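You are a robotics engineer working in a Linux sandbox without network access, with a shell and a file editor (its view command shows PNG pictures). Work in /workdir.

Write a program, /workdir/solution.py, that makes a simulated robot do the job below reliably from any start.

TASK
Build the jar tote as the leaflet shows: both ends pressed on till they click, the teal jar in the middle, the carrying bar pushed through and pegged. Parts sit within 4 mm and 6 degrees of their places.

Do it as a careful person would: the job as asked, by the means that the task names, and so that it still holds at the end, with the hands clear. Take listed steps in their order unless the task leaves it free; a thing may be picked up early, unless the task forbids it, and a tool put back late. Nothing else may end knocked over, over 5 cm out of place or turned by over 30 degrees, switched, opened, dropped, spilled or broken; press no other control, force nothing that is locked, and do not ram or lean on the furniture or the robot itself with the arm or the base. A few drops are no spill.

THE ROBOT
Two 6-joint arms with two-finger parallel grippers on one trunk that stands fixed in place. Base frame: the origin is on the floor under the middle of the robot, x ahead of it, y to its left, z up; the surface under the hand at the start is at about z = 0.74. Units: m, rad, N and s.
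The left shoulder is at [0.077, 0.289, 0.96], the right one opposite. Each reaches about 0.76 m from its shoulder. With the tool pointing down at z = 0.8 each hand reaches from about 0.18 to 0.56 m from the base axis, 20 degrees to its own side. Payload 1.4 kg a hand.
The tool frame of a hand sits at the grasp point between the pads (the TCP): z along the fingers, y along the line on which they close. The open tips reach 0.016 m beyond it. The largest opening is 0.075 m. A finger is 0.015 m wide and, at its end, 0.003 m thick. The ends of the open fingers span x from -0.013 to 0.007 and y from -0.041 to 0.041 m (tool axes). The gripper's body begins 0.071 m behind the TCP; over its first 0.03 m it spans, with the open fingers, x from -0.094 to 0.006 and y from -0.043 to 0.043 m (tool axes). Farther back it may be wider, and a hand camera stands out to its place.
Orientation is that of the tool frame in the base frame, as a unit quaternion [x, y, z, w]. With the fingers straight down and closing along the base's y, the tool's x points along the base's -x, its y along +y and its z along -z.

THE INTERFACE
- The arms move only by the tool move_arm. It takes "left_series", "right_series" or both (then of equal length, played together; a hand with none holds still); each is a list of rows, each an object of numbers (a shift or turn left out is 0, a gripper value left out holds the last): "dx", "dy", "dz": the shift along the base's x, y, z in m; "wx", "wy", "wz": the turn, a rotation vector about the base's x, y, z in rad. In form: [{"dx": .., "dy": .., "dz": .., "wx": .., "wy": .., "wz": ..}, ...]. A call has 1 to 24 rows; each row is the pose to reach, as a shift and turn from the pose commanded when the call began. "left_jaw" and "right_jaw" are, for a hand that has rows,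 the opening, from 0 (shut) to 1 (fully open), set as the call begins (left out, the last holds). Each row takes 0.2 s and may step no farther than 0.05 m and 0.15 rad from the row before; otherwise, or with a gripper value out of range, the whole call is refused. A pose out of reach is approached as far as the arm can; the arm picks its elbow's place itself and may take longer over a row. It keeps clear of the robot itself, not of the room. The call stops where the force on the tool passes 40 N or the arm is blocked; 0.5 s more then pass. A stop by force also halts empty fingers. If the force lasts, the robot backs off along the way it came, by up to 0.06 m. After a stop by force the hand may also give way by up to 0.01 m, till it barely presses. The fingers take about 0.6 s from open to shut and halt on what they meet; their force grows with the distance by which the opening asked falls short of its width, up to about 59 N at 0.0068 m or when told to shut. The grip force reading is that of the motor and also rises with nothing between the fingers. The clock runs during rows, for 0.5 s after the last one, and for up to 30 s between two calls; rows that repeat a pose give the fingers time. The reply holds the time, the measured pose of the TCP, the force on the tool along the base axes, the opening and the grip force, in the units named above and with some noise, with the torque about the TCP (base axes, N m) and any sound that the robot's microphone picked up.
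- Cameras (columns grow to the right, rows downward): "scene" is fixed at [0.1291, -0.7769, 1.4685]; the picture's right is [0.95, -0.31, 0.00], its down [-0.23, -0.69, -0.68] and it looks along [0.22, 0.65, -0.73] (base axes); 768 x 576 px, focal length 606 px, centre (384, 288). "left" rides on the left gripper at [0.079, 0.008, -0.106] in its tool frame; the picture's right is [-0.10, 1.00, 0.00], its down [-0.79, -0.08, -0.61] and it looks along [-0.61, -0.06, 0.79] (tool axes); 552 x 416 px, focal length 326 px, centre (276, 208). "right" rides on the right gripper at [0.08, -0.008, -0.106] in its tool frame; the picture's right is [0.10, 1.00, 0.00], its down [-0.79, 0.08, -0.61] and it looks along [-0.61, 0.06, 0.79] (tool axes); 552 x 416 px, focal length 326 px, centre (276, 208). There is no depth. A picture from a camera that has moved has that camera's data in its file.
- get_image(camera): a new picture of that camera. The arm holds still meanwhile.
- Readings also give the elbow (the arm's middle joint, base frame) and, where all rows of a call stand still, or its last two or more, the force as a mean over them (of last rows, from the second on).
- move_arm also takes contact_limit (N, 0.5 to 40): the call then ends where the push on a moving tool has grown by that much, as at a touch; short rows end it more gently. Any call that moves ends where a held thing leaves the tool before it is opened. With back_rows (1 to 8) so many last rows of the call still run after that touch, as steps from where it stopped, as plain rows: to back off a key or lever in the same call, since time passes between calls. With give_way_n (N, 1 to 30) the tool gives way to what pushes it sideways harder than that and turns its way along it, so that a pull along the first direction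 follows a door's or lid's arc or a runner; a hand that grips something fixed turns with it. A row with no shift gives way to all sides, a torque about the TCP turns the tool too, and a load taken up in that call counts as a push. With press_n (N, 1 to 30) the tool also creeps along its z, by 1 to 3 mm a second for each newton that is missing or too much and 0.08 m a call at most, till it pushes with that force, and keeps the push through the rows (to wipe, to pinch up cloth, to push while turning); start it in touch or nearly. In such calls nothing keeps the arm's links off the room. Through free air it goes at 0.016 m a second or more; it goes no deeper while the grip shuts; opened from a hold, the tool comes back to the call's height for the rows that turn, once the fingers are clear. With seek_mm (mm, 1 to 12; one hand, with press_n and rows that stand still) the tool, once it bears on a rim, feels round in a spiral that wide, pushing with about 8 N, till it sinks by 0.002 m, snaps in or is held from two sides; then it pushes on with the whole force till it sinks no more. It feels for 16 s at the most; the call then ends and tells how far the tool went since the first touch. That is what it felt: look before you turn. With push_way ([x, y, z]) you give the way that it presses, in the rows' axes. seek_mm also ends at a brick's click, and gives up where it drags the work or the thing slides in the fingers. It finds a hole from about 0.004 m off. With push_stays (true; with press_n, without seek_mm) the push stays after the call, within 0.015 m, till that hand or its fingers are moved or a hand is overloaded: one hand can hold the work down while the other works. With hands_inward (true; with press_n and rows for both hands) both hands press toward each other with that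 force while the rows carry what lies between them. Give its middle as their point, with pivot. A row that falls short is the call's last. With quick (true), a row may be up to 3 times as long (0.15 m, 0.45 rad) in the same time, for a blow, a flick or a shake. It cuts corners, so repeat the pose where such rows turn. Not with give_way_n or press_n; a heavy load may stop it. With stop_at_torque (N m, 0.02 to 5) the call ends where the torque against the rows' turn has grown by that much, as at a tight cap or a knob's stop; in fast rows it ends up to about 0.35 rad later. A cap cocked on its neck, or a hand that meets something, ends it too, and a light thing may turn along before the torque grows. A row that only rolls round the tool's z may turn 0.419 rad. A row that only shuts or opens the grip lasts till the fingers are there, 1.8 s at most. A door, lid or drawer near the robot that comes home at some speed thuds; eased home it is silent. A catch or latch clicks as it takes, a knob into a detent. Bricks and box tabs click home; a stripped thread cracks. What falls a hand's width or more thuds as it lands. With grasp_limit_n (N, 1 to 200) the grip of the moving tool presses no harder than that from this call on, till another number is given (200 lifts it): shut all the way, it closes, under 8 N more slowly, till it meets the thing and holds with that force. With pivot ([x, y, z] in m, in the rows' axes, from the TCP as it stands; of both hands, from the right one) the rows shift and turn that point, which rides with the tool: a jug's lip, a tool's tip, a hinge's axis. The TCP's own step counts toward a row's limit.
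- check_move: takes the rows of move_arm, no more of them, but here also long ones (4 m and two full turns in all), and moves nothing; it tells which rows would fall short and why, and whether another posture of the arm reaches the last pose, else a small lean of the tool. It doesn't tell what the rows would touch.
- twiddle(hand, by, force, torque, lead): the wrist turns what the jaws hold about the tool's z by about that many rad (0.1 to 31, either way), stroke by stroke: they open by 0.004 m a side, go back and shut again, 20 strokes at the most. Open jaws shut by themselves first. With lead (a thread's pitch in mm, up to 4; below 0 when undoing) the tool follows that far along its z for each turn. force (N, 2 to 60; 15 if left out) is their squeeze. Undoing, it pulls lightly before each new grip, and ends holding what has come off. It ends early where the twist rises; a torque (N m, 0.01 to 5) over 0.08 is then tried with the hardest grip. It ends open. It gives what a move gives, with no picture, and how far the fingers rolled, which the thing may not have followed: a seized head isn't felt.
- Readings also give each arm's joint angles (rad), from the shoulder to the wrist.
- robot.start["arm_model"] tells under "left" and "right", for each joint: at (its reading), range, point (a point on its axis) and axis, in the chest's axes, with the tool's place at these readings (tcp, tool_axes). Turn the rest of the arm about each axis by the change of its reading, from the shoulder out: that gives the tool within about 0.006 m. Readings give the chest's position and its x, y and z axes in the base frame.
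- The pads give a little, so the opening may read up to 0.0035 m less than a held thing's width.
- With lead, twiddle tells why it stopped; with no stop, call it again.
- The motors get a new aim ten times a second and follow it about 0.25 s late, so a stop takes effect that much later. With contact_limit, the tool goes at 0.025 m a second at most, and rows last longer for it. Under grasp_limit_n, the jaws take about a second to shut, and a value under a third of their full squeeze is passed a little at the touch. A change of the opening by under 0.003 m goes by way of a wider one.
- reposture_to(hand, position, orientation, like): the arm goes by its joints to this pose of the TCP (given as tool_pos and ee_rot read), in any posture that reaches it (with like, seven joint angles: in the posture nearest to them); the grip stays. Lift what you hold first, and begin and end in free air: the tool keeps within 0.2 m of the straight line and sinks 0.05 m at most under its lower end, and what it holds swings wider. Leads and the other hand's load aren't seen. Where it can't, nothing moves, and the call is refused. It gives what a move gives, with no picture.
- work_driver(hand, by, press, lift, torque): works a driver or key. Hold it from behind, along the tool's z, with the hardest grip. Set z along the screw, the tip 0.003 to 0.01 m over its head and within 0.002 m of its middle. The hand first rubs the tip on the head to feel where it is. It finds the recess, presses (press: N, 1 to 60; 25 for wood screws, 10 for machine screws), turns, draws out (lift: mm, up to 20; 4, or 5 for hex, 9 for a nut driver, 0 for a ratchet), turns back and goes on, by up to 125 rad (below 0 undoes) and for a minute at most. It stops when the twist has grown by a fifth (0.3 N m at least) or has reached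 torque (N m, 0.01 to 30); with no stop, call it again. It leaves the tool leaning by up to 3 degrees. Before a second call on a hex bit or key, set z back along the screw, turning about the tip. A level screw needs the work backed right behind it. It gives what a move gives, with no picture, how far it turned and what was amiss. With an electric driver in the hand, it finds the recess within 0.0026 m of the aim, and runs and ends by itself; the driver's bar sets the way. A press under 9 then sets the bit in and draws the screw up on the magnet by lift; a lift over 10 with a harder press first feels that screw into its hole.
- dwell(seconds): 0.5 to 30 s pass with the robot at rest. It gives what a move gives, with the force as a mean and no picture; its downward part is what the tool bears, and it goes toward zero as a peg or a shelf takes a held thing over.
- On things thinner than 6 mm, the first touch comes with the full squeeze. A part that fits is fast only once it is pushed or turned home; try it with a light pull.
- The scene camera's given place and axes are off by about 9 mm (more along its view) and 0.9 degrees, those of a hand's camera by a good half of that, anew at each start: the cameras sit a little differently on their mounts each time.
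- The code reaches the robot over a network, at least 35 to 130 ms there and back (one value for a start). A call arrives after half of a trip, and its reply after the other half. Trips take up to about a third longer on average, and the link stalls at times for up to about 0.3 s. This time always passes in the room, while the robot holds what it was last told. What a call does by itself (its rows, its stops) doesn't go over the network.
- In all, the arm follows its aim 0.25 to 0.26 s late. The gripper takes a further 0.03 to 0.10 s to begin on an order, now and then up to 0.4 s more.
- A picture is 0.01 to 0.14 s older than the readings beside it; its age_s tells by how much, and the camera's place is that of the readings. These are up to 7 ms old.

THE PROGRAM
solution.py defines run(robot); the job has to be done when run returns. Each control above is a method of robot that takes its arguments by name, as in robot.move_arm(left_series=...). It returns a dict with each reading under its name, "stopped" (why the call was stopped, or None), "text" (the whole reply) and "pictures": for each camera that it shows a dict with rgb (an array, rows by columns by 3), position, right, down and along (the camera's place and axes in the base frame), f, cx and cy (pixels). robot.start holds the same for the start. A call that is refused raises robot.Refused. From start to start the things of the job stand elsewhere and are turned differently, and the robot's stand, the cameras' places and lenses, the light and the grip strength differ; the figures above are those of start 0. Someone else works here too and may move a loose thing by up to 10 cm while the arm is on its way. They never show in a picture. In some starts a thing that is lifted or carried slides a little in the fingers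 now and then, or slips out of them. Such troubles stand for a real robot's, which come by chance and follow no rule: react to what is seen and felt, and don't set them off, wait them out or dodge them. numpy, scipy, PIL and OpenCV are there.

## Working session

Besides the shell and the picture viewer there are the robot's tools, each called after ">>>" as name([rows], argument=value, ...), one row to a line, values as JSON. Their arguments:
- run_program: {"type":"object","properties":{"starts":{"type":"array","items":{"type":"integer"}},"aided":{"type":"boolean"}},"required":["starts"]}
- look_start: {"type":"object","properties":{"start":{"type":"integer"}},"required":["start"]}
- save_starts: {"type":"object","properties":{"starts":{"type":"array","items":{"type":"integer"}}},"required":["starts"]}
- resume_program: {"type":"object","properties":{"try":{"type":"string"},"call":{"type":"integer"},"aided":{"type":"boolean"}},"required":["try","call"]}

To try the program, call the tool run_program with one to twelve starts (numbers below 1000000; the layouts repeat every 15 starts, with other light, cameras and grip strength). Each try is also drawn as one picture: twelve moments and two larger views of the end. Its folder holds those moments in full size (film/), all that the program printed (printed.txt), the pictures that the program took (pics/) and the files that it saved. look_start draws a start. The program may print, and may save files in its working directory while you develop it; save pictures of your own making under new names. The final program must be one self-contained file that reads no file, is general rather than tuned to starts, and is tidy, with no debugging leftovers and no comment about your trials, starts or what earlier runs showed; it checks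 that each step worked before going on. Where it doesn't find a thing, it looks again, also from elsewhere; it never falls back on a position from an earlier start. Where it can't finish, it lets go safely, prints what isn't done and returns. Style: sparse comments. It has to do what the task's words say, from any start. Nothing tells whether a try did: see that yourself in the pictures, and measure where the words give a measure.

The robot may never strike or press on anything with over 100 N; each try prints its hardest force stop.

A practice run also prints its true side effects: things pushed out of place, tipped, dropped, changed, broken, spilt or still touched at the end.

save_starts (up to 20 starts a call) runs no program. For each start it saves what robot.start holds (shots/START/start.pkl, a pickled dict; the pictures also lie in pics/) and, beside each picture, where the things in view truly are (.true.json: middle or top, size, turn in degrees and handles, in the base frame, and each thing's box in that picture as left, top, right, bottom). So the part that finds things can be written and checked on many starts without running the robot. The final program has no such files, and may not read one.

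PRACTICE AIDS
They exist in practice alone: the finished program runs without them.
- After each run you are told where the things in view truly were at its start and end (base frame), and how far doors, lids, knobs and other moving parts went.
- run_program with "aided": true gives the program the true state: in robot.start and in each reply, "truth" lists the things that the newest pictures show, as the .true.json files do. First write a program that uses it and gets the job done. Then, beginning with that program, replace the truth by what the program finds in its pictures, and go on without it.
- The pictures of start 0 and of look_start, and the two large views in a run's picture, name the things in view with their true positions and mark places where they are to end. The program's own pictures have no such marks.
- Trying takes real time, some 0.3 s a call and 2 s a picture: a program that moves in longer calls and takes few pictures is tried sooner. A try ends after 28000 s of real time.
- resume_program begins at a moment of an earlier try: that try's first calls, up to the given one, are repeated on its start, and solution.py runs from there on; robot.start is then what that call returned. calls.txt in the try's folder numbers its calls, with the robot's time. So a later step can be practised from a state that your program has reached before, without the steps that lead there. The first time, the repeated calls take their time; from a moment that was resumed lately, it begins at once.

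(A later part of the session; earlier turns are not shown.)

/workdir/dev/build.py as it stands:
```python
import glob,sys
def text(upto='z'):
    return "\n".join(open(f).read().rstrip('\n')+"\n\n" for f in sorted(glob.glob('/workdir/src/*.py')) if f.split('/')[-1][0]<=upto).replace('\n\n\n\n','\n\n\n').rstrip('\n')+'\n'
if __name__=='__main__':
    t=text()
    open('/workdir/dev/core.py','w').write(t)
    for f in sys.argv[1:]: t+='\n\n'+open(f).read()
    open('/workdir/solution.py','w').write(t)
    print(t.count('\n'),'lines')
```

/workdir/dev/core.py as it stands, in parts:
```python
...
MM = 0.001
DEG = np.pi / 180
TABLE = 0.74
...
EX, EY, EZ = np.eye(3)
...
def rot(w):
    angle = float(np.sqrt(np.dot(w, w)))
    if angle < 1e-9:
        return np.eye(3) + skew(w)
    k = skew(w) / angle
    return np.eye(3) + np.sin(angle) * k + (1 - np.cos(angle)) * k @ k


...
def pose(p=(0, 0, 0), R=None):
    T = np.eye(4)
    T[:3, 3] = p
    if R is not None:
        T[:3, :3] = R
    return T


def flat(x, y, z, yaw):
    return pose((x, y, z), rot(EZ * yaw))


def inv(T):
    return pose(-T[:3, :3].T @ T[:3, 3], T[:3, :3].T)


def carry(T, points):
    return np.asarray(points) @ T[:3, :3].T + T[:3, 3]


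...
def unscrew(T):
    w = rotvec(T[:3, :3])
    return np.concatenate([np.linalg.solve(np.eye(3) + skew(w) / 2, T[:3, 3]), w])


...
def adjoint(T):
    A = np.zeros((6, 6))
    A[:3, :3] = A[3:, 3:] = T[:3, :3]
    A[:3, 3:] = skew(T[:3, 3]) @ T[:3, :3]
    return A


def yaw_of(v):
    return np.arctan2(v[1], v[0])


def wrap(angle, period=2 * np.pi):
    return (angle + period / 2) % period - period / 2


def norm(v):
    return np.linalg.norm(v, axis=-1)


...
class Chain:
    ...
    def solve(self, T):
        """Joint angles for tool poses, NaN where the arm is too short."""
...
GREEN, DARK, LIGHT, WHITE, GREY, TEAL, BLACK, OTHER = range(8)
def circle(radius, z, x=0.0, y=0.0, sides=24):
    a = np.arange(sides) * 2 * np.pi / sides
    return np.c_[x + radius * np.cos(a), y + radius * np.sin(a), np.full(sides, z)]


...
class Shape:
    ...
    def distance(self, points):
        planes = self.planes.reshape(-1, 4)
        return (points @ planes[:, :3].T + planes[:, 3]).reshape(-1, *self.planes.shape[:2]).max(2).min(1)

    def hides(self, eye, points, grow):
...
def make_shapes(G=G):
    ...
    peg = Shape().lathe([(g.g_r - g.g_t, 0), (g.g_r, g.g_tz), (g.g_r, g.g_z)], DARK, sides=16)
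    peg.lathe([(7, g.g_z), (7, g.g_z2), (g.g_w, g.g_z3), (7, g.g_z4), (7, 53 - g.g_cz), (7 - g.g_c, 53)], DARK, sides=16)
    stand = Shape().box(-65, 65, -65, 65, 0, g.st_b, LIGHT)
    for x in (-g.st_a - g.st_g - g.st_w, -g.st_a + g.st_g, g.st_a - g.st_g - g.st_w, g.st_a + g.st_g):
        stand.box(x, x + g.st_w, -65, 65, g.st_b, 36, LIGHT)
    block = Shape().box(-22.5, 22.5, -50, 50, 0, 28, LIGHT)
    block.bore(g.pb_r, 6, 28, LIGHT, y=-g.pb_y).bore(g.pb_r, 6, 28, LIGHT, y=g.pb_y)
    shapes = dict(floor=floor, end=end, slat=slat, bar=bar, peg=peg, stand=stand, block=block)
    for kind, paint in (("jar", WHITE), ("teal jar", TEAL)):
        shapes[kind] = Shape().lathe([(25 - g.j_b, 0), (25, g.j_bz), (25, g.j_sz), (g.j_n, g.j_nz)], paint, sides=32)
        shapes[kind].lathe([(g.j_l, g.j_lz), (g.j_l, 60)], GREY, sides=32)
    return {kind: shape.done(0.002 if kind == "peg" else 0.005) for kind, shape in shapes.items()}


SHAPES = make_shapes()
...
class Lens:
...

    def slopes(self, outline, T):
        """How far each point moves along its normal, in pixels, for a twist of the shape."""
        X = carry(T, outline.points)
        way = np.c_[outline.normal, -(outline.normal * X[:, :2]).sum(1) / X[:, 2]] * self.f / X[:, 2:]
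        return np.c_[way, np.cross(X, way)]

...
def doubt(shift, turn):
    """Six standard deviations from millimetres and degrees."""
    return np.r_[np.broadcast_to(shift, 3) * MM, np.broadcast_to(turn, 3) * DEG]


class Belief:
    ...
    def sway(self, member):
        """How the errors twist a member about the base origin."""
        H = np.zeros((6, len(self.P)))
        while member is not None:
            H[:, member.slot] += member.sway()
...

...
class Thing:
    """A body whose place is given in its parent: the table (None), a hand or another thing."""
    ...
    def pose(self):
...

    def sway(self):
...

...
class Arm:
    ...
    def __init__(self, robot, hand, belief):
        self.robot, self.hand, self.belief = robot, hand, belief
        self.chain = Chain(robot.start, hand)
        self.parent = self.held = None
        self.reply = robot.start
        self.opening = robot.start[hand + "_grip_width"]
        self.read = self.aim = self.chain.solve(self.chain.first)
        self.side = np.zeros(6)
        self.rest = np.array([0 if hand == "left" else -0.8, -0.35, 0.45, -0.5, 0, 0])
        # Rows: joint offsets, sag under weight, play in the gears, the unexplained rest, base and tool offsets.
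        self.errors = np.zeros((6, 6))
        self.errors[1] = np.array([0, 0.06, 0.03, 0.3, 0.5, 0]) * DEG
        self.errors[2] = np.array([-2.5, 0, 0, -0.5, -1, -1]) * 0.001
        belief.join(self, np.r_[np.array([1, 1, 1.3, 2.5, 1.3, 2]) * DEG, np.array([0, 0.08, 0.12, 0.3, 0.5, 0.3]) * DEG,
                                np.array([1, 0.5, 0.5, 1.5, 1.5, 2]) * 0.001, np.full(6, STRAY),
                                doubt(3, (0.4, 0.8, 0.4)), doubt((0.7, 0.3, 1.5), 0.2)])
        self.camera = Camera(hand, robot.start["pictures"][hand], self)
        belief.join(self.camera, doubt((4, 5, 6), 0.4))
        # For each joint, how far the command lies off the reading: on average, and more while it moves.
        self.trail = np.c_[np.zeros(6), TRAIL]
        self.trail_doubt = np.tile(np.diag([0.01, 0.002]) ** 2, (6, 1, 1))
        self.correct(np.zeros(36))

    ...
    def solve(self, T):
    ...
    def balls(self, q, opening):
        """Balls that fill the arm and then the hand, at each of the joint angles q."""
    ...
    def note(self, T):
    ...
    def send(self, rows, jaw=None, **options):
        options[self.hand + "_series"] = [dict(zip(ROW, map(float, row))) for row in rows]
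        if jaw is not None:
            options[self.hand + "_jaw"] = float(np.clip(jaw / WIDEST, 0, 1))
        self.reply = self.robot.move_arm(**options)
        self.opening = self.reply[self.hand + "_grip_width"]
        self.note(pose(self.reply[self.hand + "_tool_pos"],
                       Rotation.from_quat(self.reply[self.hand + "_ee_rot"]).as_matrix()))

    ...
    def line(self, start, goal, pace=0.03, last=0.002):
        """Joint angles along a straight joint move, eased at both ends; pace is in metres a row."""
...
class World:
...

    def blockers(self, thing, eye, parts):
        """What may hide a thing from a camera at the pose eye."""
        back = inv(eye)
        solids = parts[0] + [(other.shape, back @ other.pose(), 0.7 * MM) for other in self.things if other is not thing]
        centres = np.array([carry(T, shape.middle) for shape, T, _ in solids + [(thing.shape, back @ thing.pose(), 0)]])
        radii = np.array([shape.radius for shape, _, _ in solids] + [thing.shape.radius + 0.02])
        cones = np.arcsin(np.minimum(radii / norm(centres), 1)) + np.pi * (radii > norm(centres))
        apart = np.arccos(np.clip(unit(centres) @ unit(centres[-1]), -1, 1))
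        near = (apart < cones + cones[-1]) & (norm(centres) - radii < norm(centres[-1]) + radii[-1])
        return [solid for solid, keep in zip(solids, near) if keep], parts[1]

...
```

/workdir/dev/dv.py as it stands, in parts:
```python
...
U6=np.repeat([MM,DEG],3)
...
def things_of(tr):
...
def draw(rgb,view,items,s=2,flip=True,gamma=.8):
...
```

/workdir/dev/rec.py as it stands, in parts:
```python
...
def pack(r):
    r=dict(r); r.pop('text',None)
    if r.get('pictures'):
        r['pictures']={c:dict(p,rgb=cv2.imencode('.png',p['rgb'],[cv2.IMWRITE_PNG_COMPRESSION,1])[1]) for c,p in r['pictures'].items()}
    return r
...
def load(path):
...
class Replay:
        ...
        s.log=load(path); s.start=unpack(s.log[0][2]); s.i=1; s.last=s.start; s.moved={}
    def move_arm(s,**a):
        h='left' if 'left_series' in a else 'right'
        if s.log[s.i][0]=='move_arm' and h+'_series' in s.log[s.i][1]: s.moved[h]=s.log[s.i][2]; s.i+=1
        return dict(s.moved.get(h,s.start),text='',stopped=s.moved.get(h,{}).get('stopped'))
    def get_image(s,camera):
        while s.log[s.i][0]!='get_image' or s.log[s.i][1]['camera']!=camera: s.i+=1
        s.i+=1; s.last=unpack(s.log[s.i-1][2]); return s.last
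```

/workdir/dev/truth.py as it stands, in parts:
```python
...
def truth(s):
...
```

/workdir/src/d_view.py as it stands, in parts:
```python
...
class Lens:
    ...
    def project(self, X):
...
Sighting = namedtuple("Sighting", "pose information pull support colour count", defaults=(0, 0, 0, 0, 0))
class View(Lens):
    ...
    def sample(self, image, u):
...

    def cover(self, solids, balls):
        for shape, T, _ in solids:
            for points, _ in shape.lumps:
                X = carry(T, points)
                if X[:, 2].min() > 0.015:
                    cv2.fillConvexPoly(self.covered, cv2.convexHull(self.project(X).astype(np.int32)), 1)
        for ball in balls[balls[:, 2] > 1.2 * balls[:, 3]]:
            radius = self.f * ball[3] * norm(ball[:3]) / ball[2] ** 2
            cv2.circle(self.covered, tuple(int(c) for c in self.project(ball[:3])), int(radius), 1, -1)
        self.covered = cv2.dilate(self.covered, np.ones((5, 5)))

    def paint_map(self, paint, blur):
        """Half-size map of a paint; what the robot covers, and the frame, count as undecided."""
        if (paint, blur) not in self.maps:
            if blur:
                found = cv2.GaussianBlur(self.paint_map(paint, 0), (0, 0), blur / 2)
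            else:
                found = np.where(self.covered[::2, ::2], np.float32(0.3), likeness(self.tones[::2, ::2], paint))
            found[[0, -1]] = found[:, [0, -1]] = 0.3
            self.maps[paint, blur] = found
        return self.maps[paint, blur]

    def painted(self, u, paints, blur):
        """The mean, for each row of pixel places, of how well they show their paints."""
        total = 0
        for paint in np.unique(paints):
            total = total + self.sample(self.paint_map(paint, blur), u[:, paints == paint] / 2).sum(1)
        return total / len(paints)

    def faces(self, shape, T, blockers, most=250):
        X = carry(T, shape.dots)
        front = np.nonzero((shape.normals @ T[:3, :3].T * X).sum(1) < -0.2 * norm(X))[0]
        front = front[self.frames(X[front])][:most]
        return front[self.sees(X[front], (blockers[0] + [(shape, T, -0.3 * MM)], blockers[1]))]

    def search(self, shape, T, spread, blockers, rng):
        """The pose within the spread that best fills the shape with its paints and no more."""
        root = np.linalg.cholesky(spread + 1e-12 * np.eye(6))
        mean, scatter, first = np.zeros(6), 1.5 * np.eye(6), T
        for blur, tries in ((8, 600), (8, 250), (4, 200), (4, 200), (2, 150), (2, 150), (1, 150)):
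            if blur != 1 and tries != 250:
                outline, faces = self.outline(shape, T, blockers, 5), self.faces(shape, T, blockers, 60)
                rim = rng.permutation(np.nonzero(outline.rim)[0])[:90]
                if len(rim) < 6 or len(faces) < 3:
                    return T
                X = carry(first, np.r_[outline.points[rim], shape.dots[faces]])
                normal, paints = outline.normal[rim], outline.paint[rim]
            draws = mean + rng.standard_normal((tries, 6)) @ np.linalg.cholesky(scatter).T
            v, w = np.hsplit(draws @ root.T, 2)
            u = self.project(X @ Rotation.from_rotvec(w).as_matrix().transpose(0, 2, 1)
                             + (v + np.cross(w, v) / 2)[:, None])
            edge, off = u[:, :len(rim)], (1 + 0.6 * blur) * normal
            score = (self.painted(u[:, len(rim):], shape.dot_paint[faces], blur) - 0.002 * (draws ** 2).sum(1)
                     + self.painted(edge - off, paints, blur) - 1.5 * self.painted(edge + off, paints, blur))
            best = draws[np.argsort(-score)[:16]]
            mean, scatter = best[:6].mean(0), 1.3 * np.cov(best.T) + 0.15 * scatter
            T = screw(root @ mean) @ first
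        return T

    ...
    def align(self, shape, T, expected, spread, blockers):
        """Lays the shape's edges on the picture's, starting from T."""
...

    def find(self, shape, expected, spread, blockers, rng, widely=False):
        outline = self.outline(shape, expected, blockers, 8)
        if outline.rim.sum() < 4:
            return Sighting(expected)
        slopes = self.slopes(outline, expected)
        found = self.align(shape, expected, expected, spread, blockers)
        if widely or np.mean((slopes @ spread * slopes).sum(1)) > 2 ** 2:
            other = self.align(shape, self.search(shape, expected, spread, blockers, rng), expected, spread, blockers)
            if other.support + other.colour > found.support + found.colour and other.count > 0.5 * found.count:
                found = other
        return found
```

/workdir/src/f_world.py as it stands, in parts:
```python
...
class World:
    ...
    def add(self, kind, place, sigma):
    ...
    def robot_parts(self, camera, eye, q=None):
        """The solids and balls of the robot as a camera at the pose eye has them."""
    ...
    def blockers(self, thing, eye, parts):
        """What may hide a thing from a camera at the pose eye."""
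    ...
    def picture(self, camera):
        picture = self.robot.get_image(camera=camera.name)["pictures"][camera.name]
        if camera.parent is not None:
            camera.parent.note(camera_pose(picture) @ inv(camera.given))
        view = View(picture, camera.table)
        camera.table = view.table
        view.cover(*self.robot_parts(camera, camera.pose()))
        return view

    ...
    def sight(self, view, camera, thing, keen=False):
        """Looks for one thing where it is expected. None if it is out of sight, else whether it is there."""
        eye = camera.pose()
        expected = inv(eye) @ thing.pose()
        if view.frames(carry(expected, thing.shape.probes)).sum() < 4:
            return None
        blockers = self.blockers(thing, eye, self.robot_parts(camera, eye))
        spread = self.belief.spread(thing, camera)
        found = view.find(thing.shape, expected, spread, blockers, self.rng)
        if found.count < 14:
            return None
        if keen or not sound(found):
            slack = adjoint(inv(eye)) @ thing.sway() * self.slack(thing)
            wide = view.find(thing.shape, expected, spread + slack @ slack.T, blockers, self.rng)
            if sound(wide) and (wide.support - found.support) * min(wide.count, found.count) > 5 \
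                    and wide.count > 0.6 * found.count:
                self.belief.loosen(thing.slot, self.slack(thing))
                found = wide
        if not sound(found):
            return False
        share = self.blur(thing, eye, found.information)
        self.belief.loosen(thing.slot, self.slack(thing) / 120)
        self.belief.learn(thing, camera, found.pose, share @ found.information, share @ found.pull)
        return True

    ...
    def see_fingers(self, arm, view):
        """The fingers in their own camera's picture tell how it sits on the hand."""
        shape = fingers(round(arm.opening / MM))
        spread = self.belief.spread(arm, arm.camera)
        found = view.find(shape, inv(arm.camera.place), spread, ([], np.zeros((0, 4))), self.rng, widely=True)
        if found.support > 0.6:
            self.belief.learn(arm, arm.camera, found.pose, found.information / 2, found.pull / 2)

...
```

```bash
cd /workdir; python - <<'EOF'
p='src/d_view.py'; s=open(p).read()
old=s[s.index('    def cover(self'):s.index('    def paint_map')]
new='''    def silhouette(self, solids, balls=np.zeros((0, 4))):
        mask = np.zeros(self.size[::-1], np.uint8)
        for shape, T, _ in solids:
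            for points, _ in shape.lumps:
                X = carry(T, points)
                if X[:, 2].min() > 0.015:
                    cv2.fillConvexPoly(mask, cv2.convexHull(self.project(X).astype(np.int32)), 1)
        for ball in balls[balls[:, 2] > 1.2 * balls[:, 3]]:
            radius = self.f * ball[3] * norm(ball[:3]) / ball[2] ** 2
            cv2.circle(mask, tuple(int(c) for c in self.project(ball[:3])), int(radius), 1, -1)
        return cv2.dilate(mask, np.ones((5, 5)))

'''
s=s.replace(old,new)
old=s[s.index('    def painted(self'):s.index('    def faces')]
new='''    def painted(self, u, paints, blur):
        """How well each pixel place shows the paint of its column."""
        shown = np.zeros(u.shape[:2], np.float32)
        for paint in np.unique(paints):
            shown[:, paints == paint] = self.sample(self.paint_map(paint, blur), u[:, paints == paint] / 2)
        return shown

'''
s=s.replace(old,new)
s=s.replace('''            score = (self.painted(u[:, len(rim):], shape.dot_paint[faces], blur) - 0.002 * (draws ** 2).sum(1)
                     + self.painted(edge - off, paints, blur) - 1.5 * self.painted(edge + off, paints, blur))
''','''            score = (self.painted(u[:, len(rim):], shape.dot_paint[faces], blur).mean(1) - 0.002 * (draws ** 2).sum(1)
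                     + (self.painted(edge - off, paints, blur) - 1.5 * self.painted(edge + off, paints, blur)).mean(1))
''')
old=s[s.index('    def find(self'):]
new='''    def find(self, shape, expected, spread, blockers, rng, within=None):
        """The best fit within the spread; within says that it is known to so many pixels."""
        outline = self.outline(shape, expected, blockers, 8)
        if outline.rim.sum() < 4:
            return Sighting(expected)
        slopes = self.slopes(outline, expected)
        squares = slopes.T @ slopes / len(slopes)
        scope = spread if within is None else np.linalg.solve(np.eye(6) + spread @ squares / within ** 2, spread)
        found = self.align(shape, expected, expected, spread, blockers)
        if np.trace(squares @ scope) > 2 ** 2:
            start = self.search(shape, expected, (scope + scope.T) / 2, blockers, rng)
            other = self.align(shape, start, expected, spread, blockers)
            if other.support + other.colour > found.support + found.colour and other.count > 0.5 * found.count:
                found = other
        return found

    def guesses(self, shape, rest, eye, seeds, rng):
        """Places on the table, best first, where a shape lying at rest would show as the seed pixels do."""
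        dots, normals = carry(rest, shape.dots[:60]), shape.normals[:60] @ rest[:3, :3].T
        up = normals[:, 2] > -0.5
        dots, normals, paints = dots[up], normals[up], shape.dot_paint[:60][up]
        corners = carry(rest, shape.corners)
        low, high = corners.min(0), corners.max(0)
        shares = np.linspace(low, high, 6)
        halo = np.array([(x, y, 0, -1) for x, y in itertools.product(shares[:, 0], low[1:2])]
                        + [(x, high[1], 0, 1) for x in shares[:, 0]]
                        + [(x, y, way, 0) for x, way in ((low[0], -1), (high[0], 1)) for y in shares[1::3, 1]])
        outward = halo[:, 2:] @ (1, 1j)
        halo = halo[:, :2] @ (1, 1j) + 0.006 * outward
        back, overhead = inv(eye), eye[0, 3] + 1j * eye[1, 3]

        def pixels(xy, z):
            return self.project(carry(back, np.dstack([xy.real, xy.imag, np.broadcast_to(TABLE + z, xy.shape)])))

        def rate(at, yaw, blur):
            turn = np.exp(1j * yaw)[:, None]
            xy, ring = at[:, None] + turn * (dots[:, :2] @ (1, 1j)), at[:, None] + turn * halo
            facing = (((overhead - xy) * (turn * (normals[:, :2] @ (1, 1j))).conj()).real
                      + (eye[2, 3] - TABLE - dots[:, 2]) * normals[:, 2]) > 0.15 * abs(overhead - xy)
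            behind = ((ring - overhead) * (turn * outward).conj()).real > 0
            inside = (self.painted(pixels(xy, dots[:, 2]), paints, blur) * facing).sum(1) / (facing.sum(1) + 0.1)
            return inside * (0.4 + self.painted(pixels(ring, high[2] * behind), np.full(len(halo), GREEN), blur).mean(1))

        main = np.bincount(paints).argmax()
        odds = (self.paint_map(main, 2) ** 2 * seeds[::2, ::2]).ravel().astype(float)
        if odds.sum() < 4:
            return []
        count = 3000 if shape.radius > 0.05 else 1000
        rows, columns = np.divmod(rng.choice(len(odds), count, p=odds / odds.sum()), seeds[::2, ::2].shape[1])
        rays = self.rays(2.0 * np.c_[columns, rows]) @ eye[:3, :3].T
        dot, yaw = dots[rng.choice(np.nonzero(paints == main)[0], count)], rng.uniform(-np.pi, np.pi, count)
        at = (overhead + rays[:, :2] @ (1, 1j) * (TABLE + dot[:, 2] - eye[2, 3]) / rays[:, 2]
              - np.exp(1j * yaw) * (dot[:, :2] @ (1, 1j)))
        for blur, step in ((4, 0.1), (4, 0.06), (2, 0.04), (2, 0.02), (2, 0)):
            score, best = rate(at, yaw, blur), []
            while len(best) < 10 and score.max() > 0.12:
                best.append(score.argmax())
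                score[abs(at - at[best[-1]]) + 0.3 * shape.radius * abs(wrap(yaw - yaw[best[-1]], np.pi)) < 0.025] = 0
            if not best or not step:
                return [flat(at[i].real, at[i].imag, TABLE, yaw[i]) @ rest for i in best]
            jolt = rng.normal(size=(3, 50, len(best))) * step * (np.arange(50) > 0)[:, None]
            sizes = high - low + 0.04
            at = (at[best] + np.exp(1j * yaw[best]) * (jolt[0] * sizes[0] + 1j * jolt[1] * sizes[1])).ravel()
            yaw = (yaw[best] + jolt[2] * 0.08 / shape.radius).ravel()
'''
s=s.replace(old,new)
open(p,'w').write(s)
p='src/f_world.py'; s=open(p).read()
s=s.replace('view.cover(*self.robot_parts(camera, camera.pose()))','view.covered = view.silhouette(*self.robot_parts(camera, camera.pose()))')
s=s.replace(', self.rng, widely=True)',', self.rng)')
open(p,'w').write(s)
EOF
python dev/build.py; cd dev; cat > t2.py <<'EOF'
# aided replay: statistics of sightings of true things
from dv import *
from rec import *
import glob,time,sys
def runs(st): return sorted(glob.glob(f'/workdir/runs/01[123]_start{st}/rec.pkl'))[0]
def replay_views(st,w=None):
    R=Replay(runs(st)); w=World(R)
    for arm in w.arms: w.see_fingers(arm,View(R.start['pictures'][arm.hand],arm.camera.table))
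    yield w,None,None
    for n,a,r in R.log[1:]:
        if n=='move_arm':
            arm=w.arms['left_series' not in a]; h=arm.hand; arm.opening=r[h+'_grip_width']
            arm.note(pose(r[h+'_tool_pos'],Rotation.from_quat(r[h+'_ee_rot']).as_matrix()))
        elif n=='get_image':
            cam={'scene':w.scene,'left':w.arms[0].camera,'right':w.arms[1].camera}[a['camera']]
            yield w,cam,w.picture(cam)
def alltruth(st):
    out={}
    for t in truth(st)+[t for n,a,r in load(runs(st)) for t in (r.get('truth') or [])]: out[t['name'],tuple(t['centre'])]=t
    return list(out.values())
if __name__=='__main__':
  for st in map(int,sys.argv[1:]):
    ims=[]
    for i,(w,cam,v) in enumerate(replay_views(st)):
        if cam is None:
            for k,T in things_of(alltruth(st)): w.add(k,T,doubt((1,1,.2),(0,0,.6)))
            continue
        if i==2: continue
        t=time.process_time(); out=''
        for th in sorted(w.things,key=lambda t:-len(t.shape.dots)-1e5*(t.kind=='floor')):
            r=w.sight(v,cam,th)
            if r is not None: out+=' '+th.kind[:3]+('+' if r else '-')
        print(st,i,cam.name,'%.2fs'%(time.process_time()-t),out)
        e=cam.pose(); parts=w.robot_parts(cam,e)
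        ims.append(cv2.resize(draw(v.rgb,v,[(th.shape,inv(e)@th.pose(),w.blockers(th,e,parts),(0,255,255)) for th in w.things],1,cam.name!='scene'),(420,315),interpolation=cv2.INTER_AREA))
    while len(ims)%4: ims.append(ims[0]*0)
    cv2.imwrite('m1.png',np.vstack([np.hstack(ims[i:i+4]) for i in range(0,len(ims),4)]))
    for arm in w.arms: print(arm.errors[0]/DEG,arm.errors[1]/DEG,arm.errors[4]/U6,unscrew(inv(arm.camera.given)@arm.camera.place)/U6)
EOF
cat > env.sh <<'EOF'
export OMP_NUM_THREADS=1 OPENBLAS_NUM_THREADS=1 MALLOC_MMAP_THRESHOLD_=1000000000 MALLOC_TRIM_THRESHOLD_=2000000000
EOF
. ./env.sh; python t2.py 0
```

```text
1168 lines
0 1 scene 0.31s  flo+ sta+ sla+ sla+ sla+ sla+ bar+ blo+ jar+ tea+ jar+ peg+ peg+
0 3 right 0.26s  flo+ sta+ end+ sla+ sla+ sla+ sla+ bar+ jar+
0 4 right 0.15s  flo+ sta+ end+ end+ sla+ sla+ sla+ sla+
0 5 right 0.08s  sla+ bar+ jar+
0 6 right 0.12s  flo+ sla+ bar+ blo- jar+ jar+ peg+
0 7 right 0.14s  flo+ sla+ sla+ bar+ blo+ tea+ jar+ peg+ peg+
0 8 scene 0.20s  sta+ end+ end+ sla+ sla+ bar+ blo+ jar+ peg+ peg+
0 9 left 0.22s  flo+ sta+ end+ end+ sla+ sla+ sla+
0 10 left 0.27s  flo+ sta+ end+ end+ sla+ sla+ sla+ sla+ bar+ blo+ jar+ tea+ jar+ peg+ peg+
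0 11 left 0.26s  flo+ sta+ end+ end+ sla+ sla+ bar+ blo+ jar+ tea+ jar+ peg+ peg+
0 12 left 0.15s  flo+ sta+ end+ end+ sla+
0 13 left 0.14s  flo+ sta+ end+ end+ sla+ sla+ sla+
0 14 left 0.13s  flo+ sta+ end+ sla+ sla+ sla+ sla+
0 15 scene 0.16s  sta+ end+ end+ sla+ sla+ bar+ blo+ jar+ peg+ peg+
[ 0.12  0.68  0.09  0.98 -0.2   0.66] [ 0.    0.06  0.03  0.49  0.48 -0.  ] [ 7.33  2.74 -0.23 -0.16 -0.94 -0.03] [-4.4   0.12  1.89  0.1  -0.19 -0.54]
[ 0.07  0.72 -0.28 -1.42 -0.14  3.33] [ 0.    0.02  0.    0.46  0.49 -0.  ] [-5.61  1.22 -0.4   0.01 -1.23  0.  ] [ 2.78 -0.37 -1.72 -0.31 -0.28  0.28]
```

View /workdir/dev/m1.png

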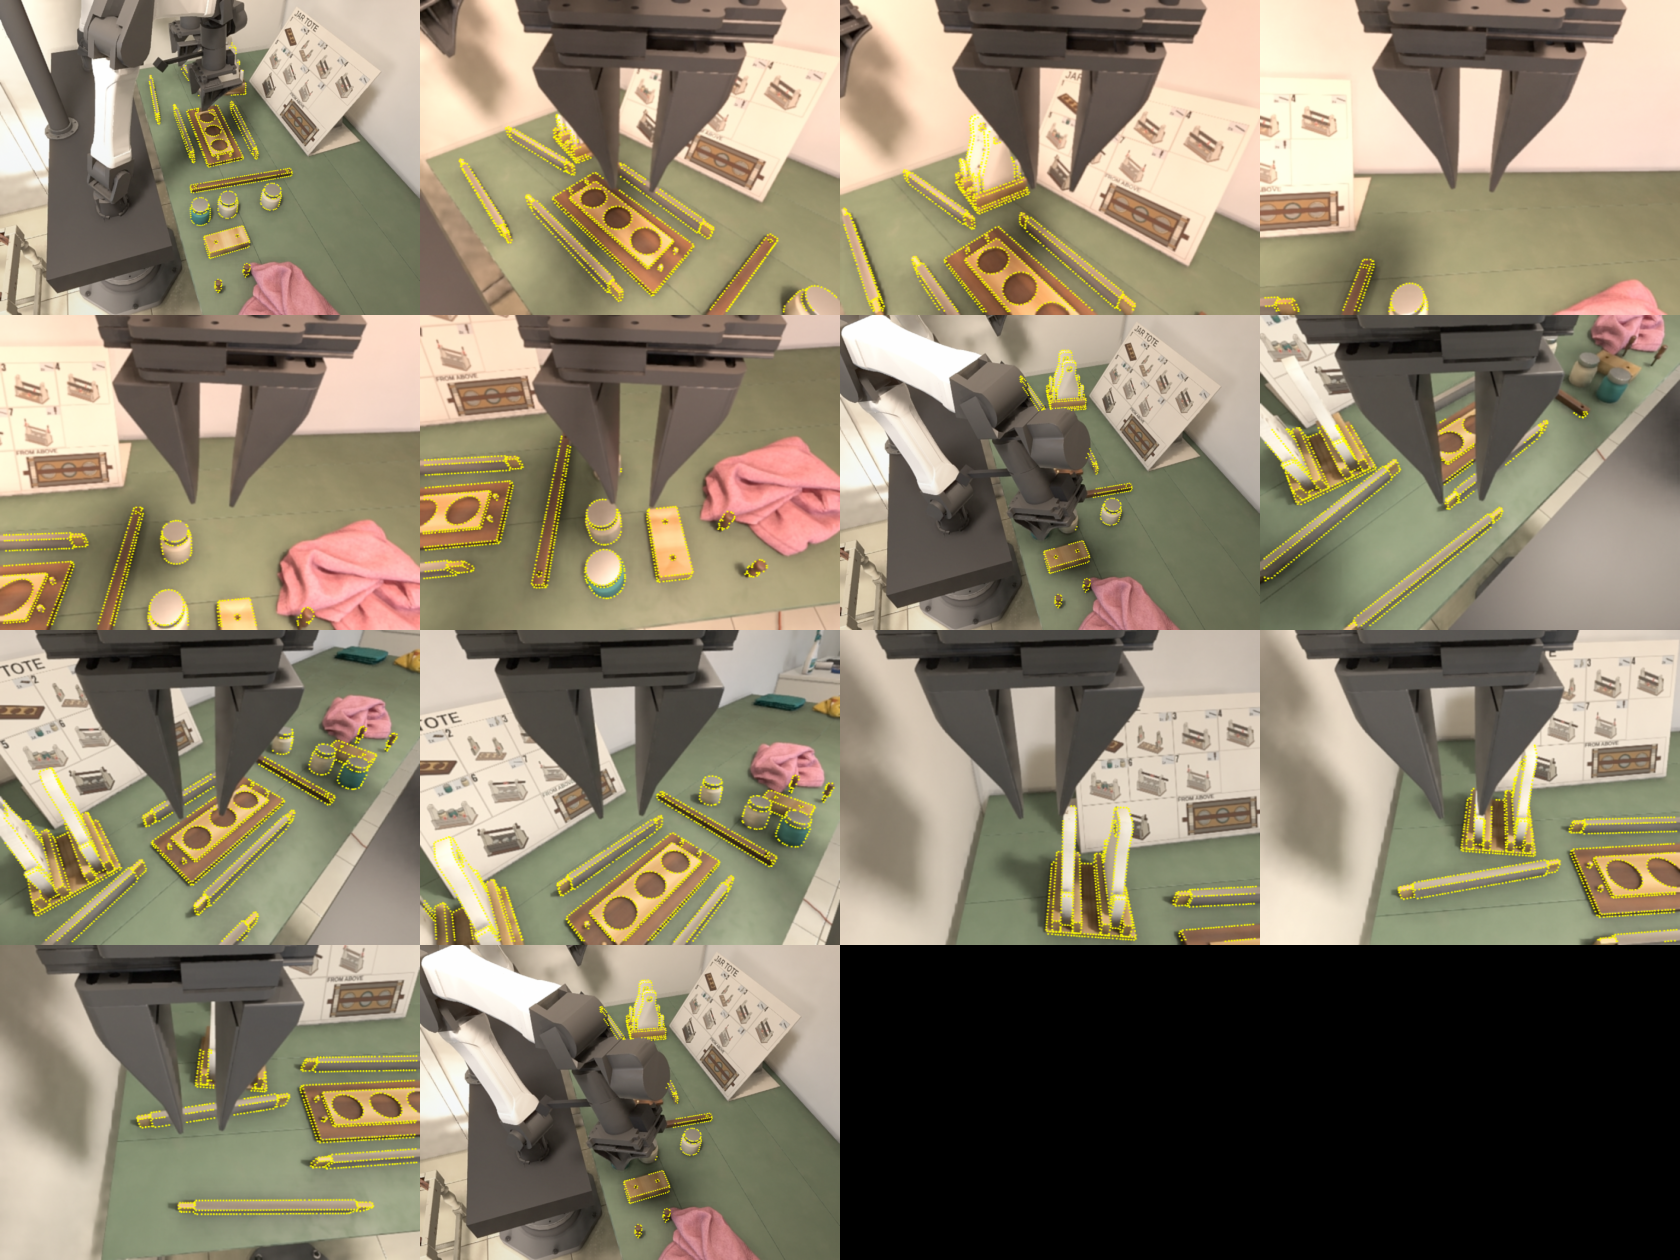

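```bash
cd /workdir; cat > src/g_find.py <<'EOF'
# ---------------------------------------------------------------- finding the things

STOCK = {"floor": 1, "stand": 1, "end": 2, "slat": 4, "bar": 1, "block": 1, "teal jar": 1, "jar": 2, "peg": 2}
# How each kind may lie on the table; it is laid out in the first way.
RESTS = {kind: [np.eye(4)] for kind in STOCK}
RESTS["end"].append(pose((-0.085, 0, 0.008), rot(EY * np.pi / 2)))
RESTS["slat"].append(pose((0, 0.014, 0.006), rot(EX * np.pi / 2)))
RESTS["bar"] = [pose(0.008 * EZ), pose(0.008 * EZ, rot(EX * np.pi / 2))]
RESTS["jar"].append(pose((-0.03, 0, 0.025), rot(EY * np.pi / 2)))
RESTS["teal jar"] = RESTS["jar"]
RESTS["peg"].append(pose((-0.026, 0, 0.007), rot(EY * np.pi / 2)))
# The holder of a kind, and its places in it.
HOLDERS = {"end": ("stand", [pose((x, 0, 0.0075)) for x in (-0.035, 0.035)]),
           "peg": ("block", [pose((0, y, 0.006)) for y in (-0.027, 0.027)])}
WORK_AREA = np.array([(0.17, -0.62), (0.7, 0.52)])


def in_work_area(points):
    return ((points[..., :2] > WORK_AREA[0]) & (points[..., :2] < WORK_AREA[1])).all(-1)


def unexplained(world, view, eye, known):
    """The pixels over the work area that show none of the known things."""
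    u = np.dstack(np.meshgrid(*(np.arange(0, n, 4) for n in view.size))).reshape(-1, 2)
    rays = view.rays(u) @ eye[:3, :3].T
    spots = eye[:3, 3] + rays * (TABLE + 0.02 - eye[2, 3]) / np.minimum(rays[:, 2:], -1e-3)
    area = cv2.resize(in_work_area(spots).reshape(view.size[::-1] // 4).astype(np.uint8), tuple(view.size))
    return area * (1 - view.covered) * (1 - view.silhouette([(t.shape, inv(eye) @ t.pose(), 0) for t in known]))


def candidates(world, view, camera, kind, rests, known):
    """Sightings, with their places, of things of a kind that are none of the known ones."""
    shape, eye = SHAPES[kind], camera.pose()
    seeds, parts = unexplained(world, view, eye, known), world.robot_parts(camera, eye)
    places = [place for rest in rests for place in view.guesses(shape, rest, eye, seeds, world.rng)[:5]]
    holder, seats = HOLDERS.get(kind, (None, []))
    places += [thing.pose() @ seat for thing in known if thing.kind == holder for seat in seats]
    for place in places:
        trial = Thing(kind, shape, place)
        if any(overlap(trial, thing) for thing in known):
            continue
        own = adjoint(inv(eye)) @ trial.sway() * doubt((30, 30, 0.3), (0.1, 0.1, 10))
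        spread = own @ own.T + world.belief.spread(None, camera)
        blockers = world.blockers(trial, eye, parts, known)
        found = view.find(shape, inv(eye) @ place, spread, blockers, world.rng, within=3)
        if found.count:
            whole = view.whole(shape, found.pose)
            yield found, place, found.count / whole


def overlap(a, b):
    if norm(carry(a.pose(), a.shape.middle) - carry(b.pose(), b.shape.middle)) > a.shape.radius + b.shape.radius:
        return False
    if {a.kind, b.kind} == {"peg", "block"}:
        return abs(a.pose()[2, 3] - b.pose()[2, 3]) < 0.003 and min(
            second.shape.distance(carry(inv(second.pose()) @ first.pose(), first.shape.probes)).min()
            for first, second in ((a, b), (b, a))) < -0.003
    return any((second.shape.distance(carry(inv(second.pose()) @ first.pose(), first.shape.probes)) < -0.002).sum() > 1
               or second.shape.distance(carry(inv(second.pose()) @ first.pose(), first.shape.middle[None]))[0] < 0
               for first, second in ((a, b), (b, a)))
EOF
python - <<'EOF'
p='src/f_world.py'; s=open(p).read()
s=s.replace('def blockers(self, thing, eye, parts):','def blockers(self, thing, eye, parts, among=None):')
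s=s.replace('''        solids = parts[0] + [(other.shape, back @ other.pose(), 0.7 * MM) for other in self.things if other is not thing]
''','''        solids = parts[0] + [(other.shape, back @ other.pose(), 0.7 * MM)
                             for other in (self.things if among is None else among) if other is not thing]
''')
open(p,'w').write(s)
p='src/d_view.py'; s=open(p).read()
s=s.replace('''    def slopes(self''','''    def whole(self, shape, T):
        """How many rim points a shape would have with nothing in the way and no frame."""
        sight = inv(T)[:3, 3] - shape.start
        rim = ((sight * shape.left).sum(1) > 0) != ((sight * shape.right).sum(1) > 0)
        rim[rim] = ~shape.hides(inv(T)[:3, 3], (shape.start + shape.step / 2)[rim], -0.3 * MM)
        ends = self.project(carry(T, np.array([shape.start, shape.start + shape.step])[:, rim]))
        return norm(ends[1] - ends[0]).sum() / 3 + 1

    def slopes(self''')
open(p,'w').write(s)
EOF
python dev/build.py; cd dev; cat > t3.py <<'EOF'
from t2 import *
rows=[]
for st in map(int,sys.argv[1:]):
    for i,(w,cam,v) in enumerate(replay_views(st)):
        if cam is None:
            for k,T in things_of(alltruth(st)): w.add(k,T,doubt((1,1,.2),(0,0,.6)))
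            continue
        if i in(2,15): continue
        vis={}
        for th in sorted(w.things,key=lambda t:-len(t.shape.dots)-1e5*(t.kind=='floor')): w.sight(v,cam,th)
        t=time.process_time(); e=cam.pose()
        for kind in STOCK:
            known=[t for t in w.things if list(STOCK).index(t.kind)<list(STOCK).index(kind)]
            for f,place,share in candidates(w,v,cam,kind,RESTS[kind][:1] if kind!='end' else [],known):
                P=e@f.pose; same=[t for t in w.things if t.kind==kind]
                d=[norm(P[:3,3]-t.pose()[:3,3])+(0 if 'jar' in kind or kind=='peg' else t.shape.radius*abs(wrap(yaw_of(P[:,0])-yaw_of(t.pose()[:,0]),np.pi))) for t in same]
                rows.append((st,i,kind,int(np.argmin(d)),min(d),f.support,f.colour,f.count,share,*P[:2,3]))
        print('%.1f'%(time.process_time()-t),end=' ')
    print()
pickle.dump(rows,open(f'/tmp/cand{sys.argv[1]}.pkl','wb'))
EOF
. ./env.sh; (python t3.py 0 1 2 3 4 5 6 7 & python t3.py 8 9 10 11 12 13 14; wait)
cat > t4.py <<'EOF'
import pickle,numpy as np,cv2
from core import STOCK
rows=pickle.load(open('/tmp/cand0.pkl','rb'))+pickle.load(open('/tmp/cand8.pkl','rb'))
ims=[]
for kind in STOCK:
    im=np.full((330,330,3),255,np.uint8)
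    for g in range(0,11,2): cv2.line(im,(g*30,0),(g*30,330),(225,)*3); cv2.line(im,(0,330-g*30),(330,330-g*30),(225,)*3)
    for r in rows:
        if r[2]!=kind or r[8]<.55: continue
        cv2.circle(im,(int(r[5]*300),int(330-r[6]*300)),2,(0,160,0) if r[4]<.008 else (255,120,0) if r[4]<.03 else (0,0,255),-1)
    cv2.putText(im,kind,(4,14),0,.5,(0,0,0),1); ims.append(cv2.copyMakeBorder(im,1,1,1,1,0))
ims.append(ims[0]*0)
cv2.imwrite('m1.png',np.vstack([np.hstack(ims[:5]),np.hstack(ims[5:])]))
EOF
python t4.py
```

```text
1239 lines
2.5 2.0 2.0 1.5 2.3 2.6 2.0 1.9 2.1 2.3 2.1 2.4 1.9 
2.8 2.4 1.8 1.7 2.2 2.5 2.9 1.7 2.3 2.6 1.8 1.8 1.6 
2.5 2.3 2.1 1.6 2.6 2.9 2.6 1.6 2.4 2.6 1.8 1.9 1.8 
2.6 2.1 1.9 1.7 2.2 2.6 2.0 1.6 2.2 2.4 1.7 1.7 1.5 
2.1 1.9 1.7 1.4 1.8 2.5 2.2 1.9 2.3 2.3 1.7 1.8 1.9 
2.6 2.3 2.4 1.6 2.2 2.5 2.5 2.0 2.5 2.3 1.6 1.7 1.8 
2.6 2.1 1.7 1.4 2.5 2.4 2.5 1.7 2.5 2.5 1.7 2.0 1.8 
2.6 2.1 2.0 1.9 1.9 2.3 2.5 1.8 2.1 2.4 1.7 1.7 1.7 
2.4 2.3 1.8 1.5 2.3 2.4 2.8 2.1 2.0 2.1 1.6 1.7 1.8 
2.6 2.2 2.0 1.7 2.4 2.5 2.3 2.0 2.4 2.3 2.0 2.0 1.7 
2.5 1.9 1.9 1.6 2.5 2.5 2.9 1.6 2.0 2.2 1.9 1.7 1.4 
3.1 1.8 2.1 2.4 2.3 2.4 2.2 1.7 2.3 2.5 1.8 1.8 2.0 
2.4 1.9 1.9 1.7 2.7 2.5 1.4 2.0 2.7 2.4 1.9 1.8 1.7 
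2.3 1.7 1.8 1.8 2.3 2.7 2.5 1.6 2.2 2.9 1.9 1.8 1.5 
2.9 2.4 1.9 1.7 2.7 2.6 1.8 2.0 2.1 2.5 1.5 1.8 1.7 
```

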